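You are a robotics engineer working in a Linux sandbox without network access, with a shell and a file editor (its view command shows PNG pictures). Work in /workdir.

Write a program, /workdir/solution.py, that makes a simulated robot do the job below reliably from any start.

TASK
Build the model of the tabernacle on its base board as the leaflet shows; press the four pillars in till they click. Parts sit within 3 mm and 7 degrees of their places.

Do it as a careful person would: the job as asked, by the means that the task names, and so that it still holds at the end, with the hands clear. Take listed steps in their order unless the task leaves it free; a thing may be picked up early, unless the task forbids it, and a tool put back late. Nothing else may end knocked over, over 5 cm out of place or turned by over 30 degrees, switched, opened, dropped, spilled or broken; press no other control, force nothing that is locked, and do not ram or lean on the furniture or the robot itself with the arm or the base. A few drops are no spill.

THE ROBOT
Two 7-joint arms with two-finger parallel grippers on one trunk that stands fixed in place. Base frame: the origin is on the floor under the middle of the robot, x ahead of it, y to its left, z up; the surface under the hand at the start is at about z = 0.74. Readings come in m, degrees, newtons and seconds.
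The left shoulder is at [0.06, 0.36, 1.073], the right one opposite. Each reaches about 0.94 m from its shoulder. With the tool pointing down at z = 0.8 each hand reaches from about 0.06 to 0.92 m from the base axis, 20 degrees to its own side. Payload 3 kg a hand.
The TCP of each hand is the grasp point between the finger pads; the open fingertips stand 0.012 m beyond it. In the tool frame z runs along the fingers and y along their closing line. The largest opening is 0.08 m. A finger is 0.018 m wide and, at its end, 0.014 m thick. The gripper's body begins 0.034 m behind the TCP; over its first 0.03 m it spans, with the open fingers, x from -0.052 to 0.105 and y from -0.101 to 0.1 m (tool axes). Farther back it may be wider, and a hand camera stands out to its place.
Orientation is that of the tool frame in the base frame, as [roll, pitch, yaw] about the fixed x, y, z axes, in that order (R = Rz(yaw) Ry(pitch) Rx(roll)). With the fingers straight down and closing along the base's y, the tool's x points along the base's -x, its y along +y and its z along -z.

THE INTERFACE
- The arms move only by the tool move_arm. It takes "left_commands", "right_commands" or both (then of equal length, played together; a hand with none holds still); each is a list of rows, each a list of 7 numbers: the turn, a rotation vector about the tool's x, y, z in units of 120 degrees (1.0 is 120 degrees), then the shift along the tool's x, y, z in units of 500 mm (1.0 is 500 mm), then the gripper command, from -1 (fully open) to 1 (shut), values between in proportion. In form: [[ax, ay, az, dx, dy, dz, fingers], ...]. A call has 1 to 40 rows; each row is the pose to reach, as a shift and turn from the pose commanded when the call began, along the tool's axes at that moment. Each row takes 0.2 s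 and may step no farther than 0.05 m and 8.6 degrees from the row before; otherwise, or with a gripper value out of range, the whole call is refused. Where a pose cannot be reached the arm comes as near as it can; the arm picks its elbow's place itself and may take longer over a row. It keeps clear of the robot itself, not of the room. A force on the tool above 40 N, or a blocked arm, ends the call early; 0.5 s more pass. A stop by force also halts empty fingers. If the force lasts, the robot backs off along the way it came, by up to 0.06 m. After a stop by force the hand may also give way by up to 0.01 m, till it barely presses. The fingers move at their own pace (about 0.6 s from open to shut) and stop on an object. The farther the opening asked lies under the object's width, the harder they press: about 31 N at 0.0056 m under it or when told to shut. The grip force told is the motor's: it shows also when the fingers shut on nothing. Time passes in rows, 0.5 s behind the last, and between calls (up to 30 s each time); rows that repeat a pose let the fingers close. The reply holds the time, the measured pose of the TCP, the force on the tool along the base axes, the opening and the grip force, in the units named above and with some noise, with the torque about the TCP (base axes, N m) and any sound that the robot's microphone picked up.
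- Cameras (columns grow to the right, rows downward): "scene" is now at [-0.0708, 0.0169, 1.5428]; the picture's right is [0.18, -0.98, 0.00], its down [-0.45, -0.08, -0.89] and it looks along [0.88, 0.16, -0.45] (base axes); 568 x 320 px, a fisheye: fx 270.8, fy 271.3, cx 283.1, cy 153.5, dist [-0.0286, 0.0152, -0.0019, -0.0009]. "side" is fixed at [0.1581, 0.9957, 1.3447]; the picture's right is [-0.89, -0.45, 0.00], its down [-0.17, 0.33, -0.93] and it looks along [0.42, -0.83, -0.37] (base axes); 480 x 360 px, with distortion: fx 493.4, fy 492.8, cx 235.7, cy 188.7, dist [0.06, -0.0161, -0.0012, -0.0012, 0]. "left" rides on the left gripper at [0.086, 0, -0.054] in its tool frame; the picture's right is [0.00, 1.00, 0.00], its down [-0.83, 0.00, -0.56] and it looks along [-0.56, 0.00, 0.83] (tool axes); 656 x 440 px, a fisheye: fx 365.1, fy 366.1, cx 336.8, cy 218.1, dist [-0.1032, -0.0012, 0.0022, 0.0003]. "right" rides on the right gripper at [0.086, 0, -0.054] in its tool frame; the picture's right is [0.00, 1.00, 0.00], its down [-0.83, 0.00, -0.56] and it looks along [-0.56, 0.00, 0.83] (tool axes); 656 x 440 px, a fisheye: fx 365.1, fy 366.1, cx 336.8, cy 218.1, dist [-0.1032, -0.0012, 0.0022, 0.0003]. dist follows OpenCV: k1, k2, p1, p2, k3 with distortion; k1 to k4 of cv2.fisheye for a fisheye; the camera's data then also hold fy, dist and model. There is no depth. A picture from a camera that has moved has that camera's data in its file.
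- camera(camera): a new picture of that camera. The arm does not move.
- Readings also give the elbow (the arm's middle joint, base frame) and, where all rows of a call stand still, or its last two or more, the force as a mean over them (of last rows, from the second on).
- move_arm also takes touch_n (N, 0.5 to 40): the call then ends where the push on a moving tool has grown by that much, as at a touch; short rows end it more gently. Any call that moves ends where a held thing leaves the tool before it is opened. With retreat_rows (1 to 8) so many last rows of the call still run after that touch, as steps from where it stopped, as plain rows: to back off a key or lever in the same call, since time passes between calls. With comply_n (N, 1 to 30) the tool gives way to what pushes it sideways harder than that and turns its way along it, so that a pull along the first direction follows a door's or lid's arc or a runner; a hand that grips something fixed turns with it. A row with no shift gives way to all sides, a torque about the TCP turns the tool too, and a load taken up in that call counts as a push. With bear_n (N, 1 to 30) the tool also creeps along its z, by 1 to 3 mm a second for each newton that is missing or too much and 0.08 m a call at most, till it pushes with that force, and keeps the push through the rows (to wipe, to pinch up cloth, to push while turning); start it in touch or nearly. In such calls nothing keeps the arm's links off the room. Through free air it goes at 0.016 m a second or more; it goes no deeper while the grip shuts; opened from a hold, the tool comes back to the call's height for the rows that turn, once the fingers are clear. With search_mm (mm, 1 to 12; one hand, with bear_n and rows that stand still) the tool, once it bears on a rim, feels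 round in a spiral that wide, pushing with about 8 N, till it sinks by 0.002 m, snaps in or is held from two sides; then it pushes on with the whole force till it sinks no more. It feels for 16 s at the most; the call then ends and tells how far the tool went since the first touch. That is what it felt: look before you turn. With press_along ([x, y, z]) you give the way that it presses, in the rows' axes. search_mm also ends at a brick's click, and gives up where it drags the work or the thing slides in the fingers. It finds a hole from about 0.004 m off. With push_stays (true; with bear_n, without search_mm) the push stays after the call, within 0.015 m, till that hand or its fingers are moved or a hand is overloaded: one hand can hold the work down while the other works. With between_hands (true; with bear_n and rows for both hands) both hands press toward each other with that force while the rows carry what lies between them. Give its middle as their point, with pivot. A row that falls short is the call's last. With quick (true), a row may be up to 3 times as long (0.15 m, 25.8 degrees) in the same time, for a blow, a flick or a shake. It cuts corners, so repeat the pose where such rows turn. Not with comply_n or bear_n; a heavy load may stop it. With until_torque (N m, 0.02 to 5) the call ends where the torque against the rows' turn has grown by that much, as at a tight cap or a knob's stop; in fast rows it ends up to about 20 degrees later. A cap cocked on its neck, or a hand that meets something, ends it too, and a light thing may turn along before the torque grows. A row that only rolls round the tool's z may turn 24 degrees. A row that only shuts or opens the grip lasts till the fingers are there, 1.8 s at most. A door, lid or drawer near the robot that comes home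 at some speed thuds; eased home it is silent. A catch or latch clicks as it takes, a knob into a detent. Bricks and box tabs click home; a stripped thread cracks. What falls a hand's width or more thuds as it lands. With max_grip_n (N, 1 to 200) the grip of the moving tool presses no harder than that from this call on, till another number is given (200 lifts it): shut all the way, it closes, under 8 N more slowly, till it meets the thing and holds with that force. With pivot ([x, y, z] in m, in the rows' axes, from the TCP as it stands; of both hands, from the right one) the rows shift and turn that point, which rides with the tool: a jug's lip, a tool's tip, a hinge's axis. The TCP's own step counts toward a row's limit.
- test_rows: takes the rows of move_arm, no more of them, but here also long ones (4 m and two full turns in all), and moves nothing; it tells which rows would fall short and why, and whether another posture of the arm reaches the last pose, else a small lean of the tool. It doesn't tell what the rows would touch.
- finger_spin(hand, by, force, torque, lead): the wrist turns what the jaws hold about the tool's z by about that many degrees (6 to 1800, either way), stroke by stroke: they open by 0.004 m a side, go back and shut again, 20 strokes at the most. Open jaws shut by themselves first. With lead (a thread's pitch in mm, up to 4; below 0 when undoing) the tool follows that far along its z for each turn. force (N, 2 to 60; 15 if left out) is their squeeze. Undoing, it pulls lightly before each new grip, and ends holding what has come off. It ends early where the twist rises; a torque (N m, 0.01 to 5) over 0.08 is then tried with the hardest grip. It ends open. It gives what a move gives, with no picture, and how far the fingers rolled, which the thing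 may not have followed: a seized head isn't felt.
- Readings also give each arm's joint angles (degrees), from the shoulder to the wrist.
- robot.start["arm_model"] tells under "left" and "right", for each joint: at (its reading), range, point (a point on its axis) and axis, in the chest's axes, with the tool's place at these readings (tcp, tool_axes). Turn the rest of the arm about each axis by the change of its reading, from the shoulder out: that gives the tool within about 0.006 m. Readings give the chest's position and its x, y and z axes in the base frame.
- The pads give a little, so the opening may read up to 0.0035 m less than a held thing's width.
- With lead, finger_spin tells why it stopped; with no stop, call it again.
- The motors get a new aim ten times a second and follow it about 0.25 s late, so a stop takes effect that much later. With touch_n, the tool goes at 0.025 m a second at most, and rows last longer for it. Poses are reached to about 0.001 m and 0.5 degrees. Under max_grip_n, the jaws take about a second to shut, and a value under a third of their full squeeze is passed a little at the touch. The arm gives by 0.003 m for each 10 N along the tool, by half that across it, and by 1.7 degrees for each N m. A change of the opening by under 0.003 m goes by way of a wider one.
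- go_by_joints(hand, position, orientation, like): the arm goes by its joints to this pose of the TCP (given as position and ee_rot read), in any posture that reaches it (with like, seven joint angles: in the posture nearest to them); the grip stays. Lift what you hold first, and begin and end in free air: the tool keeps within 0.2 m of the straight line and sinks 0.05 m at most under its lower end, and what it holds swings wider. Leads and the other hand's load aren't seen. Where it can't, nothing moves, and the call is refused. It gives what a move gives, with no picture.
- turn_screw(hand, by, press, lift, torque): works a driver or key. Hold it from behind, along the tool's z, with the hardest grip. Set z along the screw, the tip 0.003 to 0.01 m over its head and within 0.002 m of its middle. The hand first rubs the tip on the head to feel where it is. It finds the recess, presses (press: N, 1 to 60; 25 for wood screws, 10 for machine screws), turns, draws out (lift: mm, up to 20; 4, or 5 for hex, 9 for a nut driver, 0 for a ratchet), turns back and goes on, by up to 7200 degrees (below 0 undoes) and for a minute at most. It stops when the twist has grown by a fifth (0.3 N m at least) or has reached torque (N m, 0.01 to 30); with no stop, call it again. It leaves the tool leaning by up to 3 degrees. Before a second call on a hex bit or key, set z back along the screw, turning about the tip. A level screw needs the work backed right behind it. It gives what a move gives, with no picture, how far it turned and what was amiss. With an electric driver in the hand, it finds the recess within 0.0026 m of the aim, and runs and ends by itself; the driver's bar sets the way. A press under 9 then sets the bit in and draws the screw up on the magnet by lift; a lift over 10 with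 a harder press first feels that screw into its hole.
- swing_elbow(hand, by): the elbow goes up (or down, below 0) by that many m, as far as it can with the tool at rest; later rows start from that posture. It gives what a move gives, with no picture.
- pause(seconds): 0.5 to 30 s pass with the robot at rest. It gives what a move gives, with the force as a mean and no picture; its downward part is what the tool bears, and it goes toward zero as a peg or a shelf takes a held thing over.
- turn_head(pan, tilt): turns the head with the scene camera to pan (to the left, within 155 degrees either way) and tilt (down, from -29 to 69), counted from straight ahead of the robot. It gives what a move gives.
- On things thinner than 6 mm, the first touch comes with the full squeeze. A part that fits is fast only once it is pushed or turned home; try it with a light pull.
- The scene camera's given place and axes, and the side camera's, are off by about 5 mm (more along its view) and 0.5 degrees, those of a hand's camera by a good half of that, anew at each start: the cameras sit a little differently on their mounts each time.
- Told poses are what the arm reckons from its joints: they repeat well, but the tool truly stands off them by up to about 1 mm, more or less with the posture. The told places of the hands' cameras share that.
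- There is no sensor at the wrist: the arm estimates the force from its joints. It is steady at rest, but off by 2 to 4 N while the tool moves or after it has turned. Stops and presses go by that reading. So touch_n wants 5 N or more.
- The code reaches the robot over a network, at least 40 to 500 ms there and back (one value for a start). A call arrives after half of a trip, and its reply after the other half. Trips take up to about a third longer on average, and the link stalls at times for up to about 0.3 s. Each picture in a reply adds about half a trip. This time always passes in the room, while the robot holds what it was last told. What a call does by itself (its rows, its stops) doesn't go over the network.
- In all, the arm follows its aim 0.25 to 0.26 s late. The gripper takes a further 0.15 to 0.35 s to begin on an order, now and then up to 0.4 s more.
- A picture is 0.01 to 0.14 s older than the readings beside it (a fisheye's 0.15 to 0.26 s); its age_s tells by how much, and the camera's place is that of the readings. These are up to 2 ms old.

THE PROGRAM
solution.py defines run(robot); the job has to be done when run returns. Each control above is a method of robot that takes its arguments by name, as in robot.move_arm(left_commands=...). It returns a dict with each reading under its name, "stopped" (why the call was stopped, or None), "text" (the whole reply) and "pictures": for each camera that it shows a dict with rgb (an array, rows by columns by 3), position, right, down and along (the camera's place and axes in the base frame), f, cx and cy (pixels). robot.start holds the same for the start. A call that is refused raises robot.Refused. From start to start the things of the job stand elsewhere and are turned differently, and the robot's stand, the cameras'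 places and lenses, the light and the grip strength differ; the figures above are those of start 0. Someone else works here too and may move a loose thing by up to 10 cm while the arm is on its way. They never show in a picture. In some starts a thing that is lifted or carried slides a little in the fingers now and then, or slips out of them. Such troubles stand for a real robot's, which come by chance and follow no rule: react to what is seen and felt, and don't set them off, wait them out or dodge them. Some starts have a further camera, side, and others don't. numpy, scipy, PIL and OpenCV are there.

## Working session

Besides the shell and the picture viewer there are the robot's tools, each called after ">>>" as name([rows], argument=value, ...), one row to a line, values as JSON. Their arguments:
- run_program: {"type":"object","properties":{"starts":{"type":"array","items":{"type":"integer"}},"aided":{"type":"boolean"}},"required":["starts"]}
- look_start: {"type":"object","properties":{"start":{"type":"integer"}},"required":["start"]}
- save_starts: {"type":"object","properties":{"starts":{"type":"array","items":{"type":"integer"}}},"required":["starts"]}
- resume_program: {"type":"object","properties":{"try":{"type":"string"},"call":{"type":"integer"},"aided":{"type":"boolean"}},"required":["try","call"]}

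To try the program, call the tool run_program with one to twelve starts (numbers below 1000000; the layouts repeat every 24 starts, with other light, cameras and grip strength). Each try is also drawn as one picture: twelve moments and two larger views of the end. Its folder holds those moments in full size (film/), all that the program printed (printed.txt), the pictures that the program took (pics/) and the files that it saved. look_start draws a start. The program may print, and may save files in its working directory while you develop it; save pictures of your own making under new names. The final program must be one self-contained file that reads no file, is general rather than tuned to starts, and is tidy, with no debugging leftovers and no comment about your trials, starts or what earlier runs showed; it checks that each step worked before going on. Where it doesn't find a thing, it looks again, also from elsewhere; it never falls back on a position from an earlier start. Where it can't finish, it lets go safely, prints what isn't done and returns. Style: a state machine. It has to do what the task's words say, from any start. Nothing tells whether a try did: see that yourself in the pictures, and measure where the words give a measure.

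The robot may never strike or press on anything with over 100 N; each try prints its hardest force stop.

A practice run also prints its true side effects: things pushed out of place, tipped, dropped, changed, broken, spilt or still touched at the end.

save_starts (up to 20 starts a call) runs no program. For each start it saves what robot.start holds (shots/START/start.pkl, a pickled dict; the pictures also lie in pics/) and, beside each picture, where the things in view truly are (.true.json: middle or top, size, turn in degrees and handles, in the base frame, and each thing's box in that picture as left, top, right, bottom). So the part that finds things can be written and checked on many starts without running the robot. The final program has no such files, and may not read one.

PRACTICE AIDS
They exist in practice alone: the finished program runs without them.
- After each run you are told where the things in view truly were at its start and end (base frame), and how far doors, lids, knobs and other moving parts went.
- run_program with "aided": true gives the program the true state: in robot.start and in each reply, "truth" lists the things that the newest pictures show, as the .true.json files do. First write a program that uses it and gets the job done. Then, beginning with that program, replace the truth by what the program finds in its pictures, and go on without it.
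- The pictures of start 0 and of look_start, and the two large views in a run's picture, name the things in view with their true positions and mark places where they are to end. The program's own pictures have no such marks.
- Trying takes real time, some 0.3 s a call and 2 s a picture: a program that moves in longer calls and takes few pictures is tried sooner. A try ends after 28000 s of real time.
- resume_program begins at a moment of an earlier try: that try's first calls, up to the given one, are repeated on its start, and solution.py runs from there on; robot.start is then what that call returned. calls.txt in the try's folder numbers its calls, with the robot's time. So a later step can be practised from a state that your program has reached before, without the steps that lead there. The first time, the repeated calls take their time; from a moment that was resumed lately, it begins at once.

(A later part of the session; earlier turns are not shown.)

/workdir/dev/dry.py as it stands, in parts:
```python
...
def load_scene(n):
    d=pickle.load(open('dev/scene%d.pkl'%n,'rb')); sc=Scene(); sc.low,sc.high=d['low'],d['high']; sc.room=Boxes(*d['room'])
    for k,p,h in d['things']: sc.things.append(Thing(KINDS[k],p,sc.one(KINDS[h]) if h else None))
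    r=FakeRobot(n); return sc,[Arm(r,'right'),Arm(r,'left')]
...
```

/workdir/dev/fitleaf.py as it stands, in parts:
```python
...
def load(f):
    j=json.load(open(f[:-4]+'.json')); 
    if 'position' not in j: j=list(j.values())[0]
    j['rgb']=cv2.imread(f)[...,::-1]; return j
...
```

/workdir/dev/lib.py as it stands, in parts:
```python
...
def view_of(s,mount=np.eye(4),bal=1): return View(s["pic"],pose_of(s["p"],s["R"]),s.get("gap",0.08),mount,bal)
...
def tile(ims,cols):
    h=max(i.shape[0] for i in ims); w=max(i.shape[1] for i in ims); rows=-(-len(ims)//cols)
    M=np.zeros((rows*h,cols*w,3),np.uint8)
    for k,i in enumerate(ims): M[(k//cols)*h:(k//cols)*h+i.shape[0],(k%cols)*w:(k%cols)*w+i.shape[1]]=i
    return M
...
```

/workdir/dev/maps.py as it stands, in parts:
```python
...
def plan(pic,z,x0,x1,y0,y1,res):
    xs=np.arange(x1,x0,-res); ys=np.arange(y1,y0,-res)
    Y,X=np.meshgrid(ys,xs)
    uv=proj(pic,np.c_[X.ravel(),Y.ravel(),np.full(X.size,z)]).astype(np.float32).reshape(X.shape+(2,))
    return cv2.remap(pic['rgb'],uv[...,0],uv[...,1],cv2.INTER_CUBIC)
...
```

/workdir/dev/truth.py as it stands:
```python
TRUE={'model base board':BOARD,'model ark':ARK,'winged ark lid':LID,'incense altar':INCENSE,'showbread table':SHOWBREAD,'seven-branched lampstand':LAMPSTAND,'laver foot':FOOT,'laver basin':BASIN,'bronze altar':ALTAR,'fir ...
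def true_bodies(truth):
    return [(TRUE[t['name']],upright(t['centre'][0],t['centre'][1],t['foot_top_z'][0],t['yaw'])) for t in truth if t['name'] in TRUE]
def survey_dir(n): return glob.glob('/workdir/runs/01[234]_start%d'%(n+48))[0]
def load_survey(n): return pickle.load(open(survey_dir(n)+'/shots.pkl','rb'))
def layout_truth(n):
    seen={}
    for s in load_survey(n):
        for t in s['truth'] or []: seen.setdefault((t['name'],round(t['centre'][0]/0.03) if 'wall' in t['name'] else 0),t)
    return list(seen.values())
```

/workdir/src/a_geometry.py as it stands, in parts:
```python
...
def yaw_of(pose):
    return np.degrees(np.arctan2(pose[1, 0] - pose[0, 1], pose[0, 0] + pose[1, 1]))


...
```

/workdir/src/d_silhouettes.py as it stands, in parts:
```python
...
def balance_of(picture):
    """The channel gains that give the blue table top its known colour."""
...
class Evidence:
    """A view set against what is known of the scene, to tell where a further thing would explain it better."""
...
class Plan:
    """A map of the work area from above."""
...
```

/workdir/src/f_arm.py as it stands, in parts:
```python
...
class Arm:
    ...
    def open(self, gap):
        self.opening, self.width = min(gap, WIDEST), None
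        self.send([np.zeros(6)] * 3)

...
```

View /workdir/v/m.png

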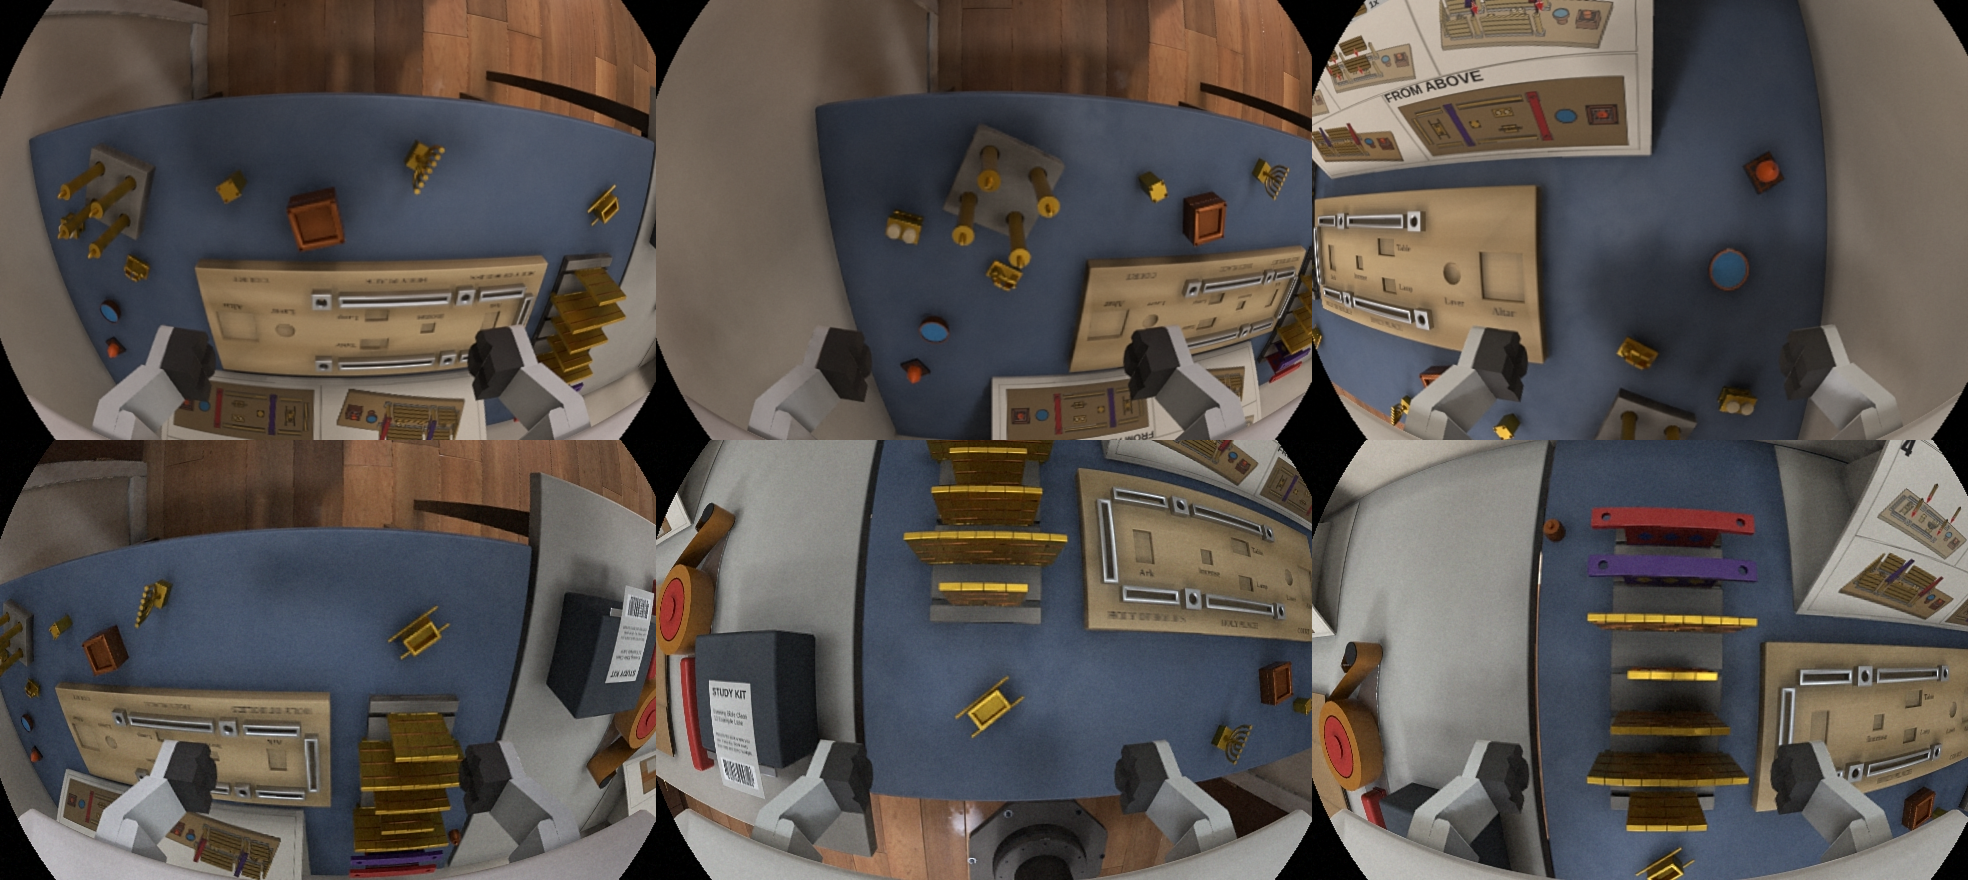

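```bash
cd /workdir
export OMP_NUM_THREADS=1 OPENBLAS_NUM_THREADS=1
cat > dev/t5.py <<'E'
import sys; sys.path.insert(0,'dev')
from dry import *
for n in range(24):
    sc,arms=load_scene(n); b,r,h,l=[sc.one(k).pose for k in (BOARD,RACK,HOLDER,LEAFLET)]
    print('%2d low %s high %s w %.3f board %s %.0f rack %s %.0f holder %s %.0f leaf %s gap %.0f'%(n,sc.low,sc.high,sc.high[1]-sc.low[1],b[:2,3]-sc.low,yaw_of(b),r[:2,3]-sc.low,yaw_of(r),h[:2,3]-sc.low,yaw_of(h),l[:2,3]-sc.low,(l[1,3]-0.211-sc.low[1])*1e3))
E
python3 dev/t5.py; ls shots/0; python3 -c "
import pickle;s=pickle.load(open('shots/0/start.pkl','rb'));print(s.keys());print(s['text'][:1500])"
```

```text
 0 low [ 0.527 -0.539] high [1.034 0.265] w 0.804 board [0.228 0.432] -90 rack [0.277 0.694] -1 holder [0.075 0.167] 66 leaf [0.327 0.365] gap 154
 1 low [ 0.527 -0.587] high [1.037 0.214] w 0.801 board [0.228 0.43 ] -90 rack [0.244 0.707] -8 holder [0.078 0.261] 0 leaf [0.333 0.402] gap 191
 2 low [ 0.575 -0.641] high [1.031 0.163] w 0.804 board [0.223 0.443] -88 rack [0.191 0.726] 7 holder [0.084 0.225] 79 leaf [0.328 0.432] gap 221
 3 low [ 0.575 -0.515] high [1.031 0.262] w 0.777 board [0.221 0.41 ] -92 rack [0.207 0.707] 0 holder [0.076 0.14 ] 80 leaf [0.318 0.394] gap 183
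 4 low [ 0.527 -0.587] high [1.04  0.214] w 0.801 board [0.229 0.43 ] -87 rack [0.183 0.722] -3 holder [0.085 0.191] -1 leaf [0.336 0.401] gap 190
 5 low [ 0.53  -0.638] high [1.04  0.163] w 0.801 board [0.225 0.428] -93 rack [0.141 0.705] -3 holder [0.088 0.153] -3 leaf [0.332 0.388] gap 178
 6 low [ 0.527 -0.539] high [1.031 0.265] w 0.804 board [0.225 0.438] -89 rack [0.223 0.705] 7 holder [0.091 0.16 ] -0 leaf [0.326 0.412] gap 202
 7 low [ 0.527 -0.635] high [1.043 0.166] w 0.801 board [0.227 0.427] -90 rack [0.217 0.721] 6 holder [0.161 0.132] 69 leaf [0.322 0.381] gap 170
 8 low [ 0.527 -0.587] high [1.037 0.214] w 0.801 board [0.228 0.43 ] -90 rack [0.166 0.693] -4 holder [0.107 0.173] 84 leaf [0.331 0.404] gap 193
 9 low [ 0.527 -0.59 ] high [1.046 0.214] w 0.804 board [0.228 0.432] -90 rack [0.275 0.702] 0 holder [0.084 0.175] 1 leaf [0.324 0.386] gap 175
10 low [ 0.527 -0.587] high [1.037 0.217] w 0.804 board [0.205 0.41 ] -91 rack [0.251 0.7  ] -9 holder [0.161 0.154] -2 leaf [0.335 0.372] gap 161
11 low [ 0.527 -0.539] high [1.031 0.265] w 0.804 board [0.207 0.423] -92 rack [0.205 0.724] 0 holder [0.091 0.162] 63 leaf [0.333 0.41 ] gap 199
12 low [ 0.527 -0.539] high [1.04  0.262] w 0.801 board [0.216 0.411] -85 rack [0.226 0.683] 6 holder [0.059 0.22 ] 5 leaf [0.329 0.384] gap 173
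13 low [ 0.527 -0.59 ] high [1.028 0.214] w 0.804 board [0.225 0.438] -93 rack [0.223 0.724] 9 holder [0.129 0.129] 17 leaf [0.332 0.402] gap 191
14 low [ 0.527 -0.587] high [1.04  0.214] w 0.801 board [0.229 0.426] -90 rack [0.265 0.723] -4 holder [0.158 0.112] 80 leaf [0.337 0.378] gap 167
15 low [ 0.527 -0.59 ] high [1.043 0.214] w 0.804 board [0.232 0.422] -90 rack [0.18  0.692] -3 holder [0.171 0.156] 74 leaf [0.331 0.401] gap 190
16 low [ 0.527 -0.587] high [1.031 0.214] w 0.801 board [0.219 0.409] -86 rack [0.146 0.681] -0 holder [0.088 0.143] 74 leaf [0.327 0.42 ] gap 209
17 low [ 0.53 -0.59] high [1.04  0.217] w 0.807 board [0.197 0.434] -86 rack [0.27  0.725] 3 holder [0.067 0.152] -4 leaf [0.332 0.41 ] gap 199
18 low [ 0.53 -0.59] high [1.034 0.217] w 0.807 board [0.215 0.441] -90 rack [0.137 0.714] 3 holder [0.149 0.144] 66 leaf [0.33 0.4 ] gap 189
19 low [ 0.53  -0.587] high [1.034 0.214] w 0.801 board [0.226 0.427] -88 rack [0.158 0.722] 7 holder [0.091 0.135] 32 leaf [0.332 0.397] gap 186
20 low [ 0.527 -0.587] high [1.04  0.217] w 0.804 board [0.203 0.443] -91 rack [0.163 0.723] 9 holder [0.132 0.108] -3 leaf [0.33  0.401] gap 190
21 low [ 0.527 -0.59 ] high [1.043 0.217] w 0.807 board [0.232 0.423] -91 rack [0.212 0.705] -6 holder [0.067 0.18 ] 3 leaf [0.331 0.402] gap 191
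22 low [ 0.527 -0.587] high [1.04  0.214] w 0.801 board [0.211 0.419] -90 rack [0.186 0.707] 10 holder [0.081 0.166] 7 leaf [0.332 0.398] gap 187
23 low [ 0.575 -0.59 ] high [1.046 0.214] w 0.804 board [0.231 0.41 ] -89 rack [0.192 0.715] -7 holder [0.068 0.168] 83 leaf [0.335 0.398] gap 187
pics
start.pkl
dict_keys(['stopped', 'text', 't', 'left_position', 'left_ee_rot', 'left_ft_force', 'left_moment', 'left_finger_gap', 'left_gripper_force', 'left_joint angles', 'left_elbow', 'right_position', 'right_ee_rot', 'right_ft_force', 'right_moment', 'right_finger_gap', 'right_gripper_force', 'right_joint angles', 'right_elbow', 'chest position', 'chest axes', 'head pan, tilt', 'pictures', 'arm_model'])
t: 0.0
left_position: [0.6426, 0.1935, 1.0131]
left_ee_rot: [-180.0, 0.1, -180.0]
left_ft_force: [0.0, 0.0, 0.0]
left_moment: [0.0, 0.0, 0.0]
left_finger_gap: 0.0801
left_gripper_force: 0.1
left_joint angles: [10.4, 13.0, 5.9, 110.4, -1.6, 56.5, 17.1]
left_elbow: [0.2069, 0.3241, 1.362]
right_position: [0.5406, -0.3132, 1.0514]
right_ee_rot: [-180.0, 0.0, -180.0]
right_ft_force: [0.0, 0.0, 0.0]
right_moment: [0.0, 0.0, 0.0]
right_finger_gap: 0.0801
right_gripper_force: 0.0
right_joint angles: [1.3, -9.7, 4.2, 132.7, 0.8, 57.1, 4.9]
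right_elbow: [0.0878, -0.353, 1.398]
chest position: [-0.0001, 0.0001, 1.073]
chest axes: [[1.0, 0.0, 0.0], [0.0, 1.0, 0.0], [0.0, 0.0, 1.0]]
head pan, tilt: [10.3, 27.0]
```

```bash
cd /workdir; export OMP_NUM_THREADS=1 OPENBLAS_NUM_THREADS=1
cat > dev/t6.py <<'E'
import sys; sys.path.insert(0,'dev')
from lib import *
n=3; S=load_survey(n)
bal={k:np.median([b for b in (balance_of(s['pic']) for s in S if s['side']==k) if b is not None],0) for k in ('left','right')}
V=[view_of(s,bal=bal[s['side']]) for s in S if s['tag']=='survey']
ev=[Evidence(v,[]) for v in V]; plan=Plan(ev,0.74,[PAINT['table']])
im=np.clip(plan.gain*400,0,255).astype(np.uint8)[::-1,::-1]
ims=[cv2.cvtColor(cv2.resize(im,None,fx=1.45,fy=1.45),cv2.COLOR_GRAY2BGR)]+[np.clip(v.rgb,0,255).astype(np.uint8)[...,::-1] for v in V[:3]]
cv2.imwrite('v/m.png',tile(ims,2)); print(bal)
E
python3 dev/t6.py
```

```text
{'left': array([0.954, 1.025, 1.02 ]), 'right': array([0.946, 1.026, 1.029])}
```

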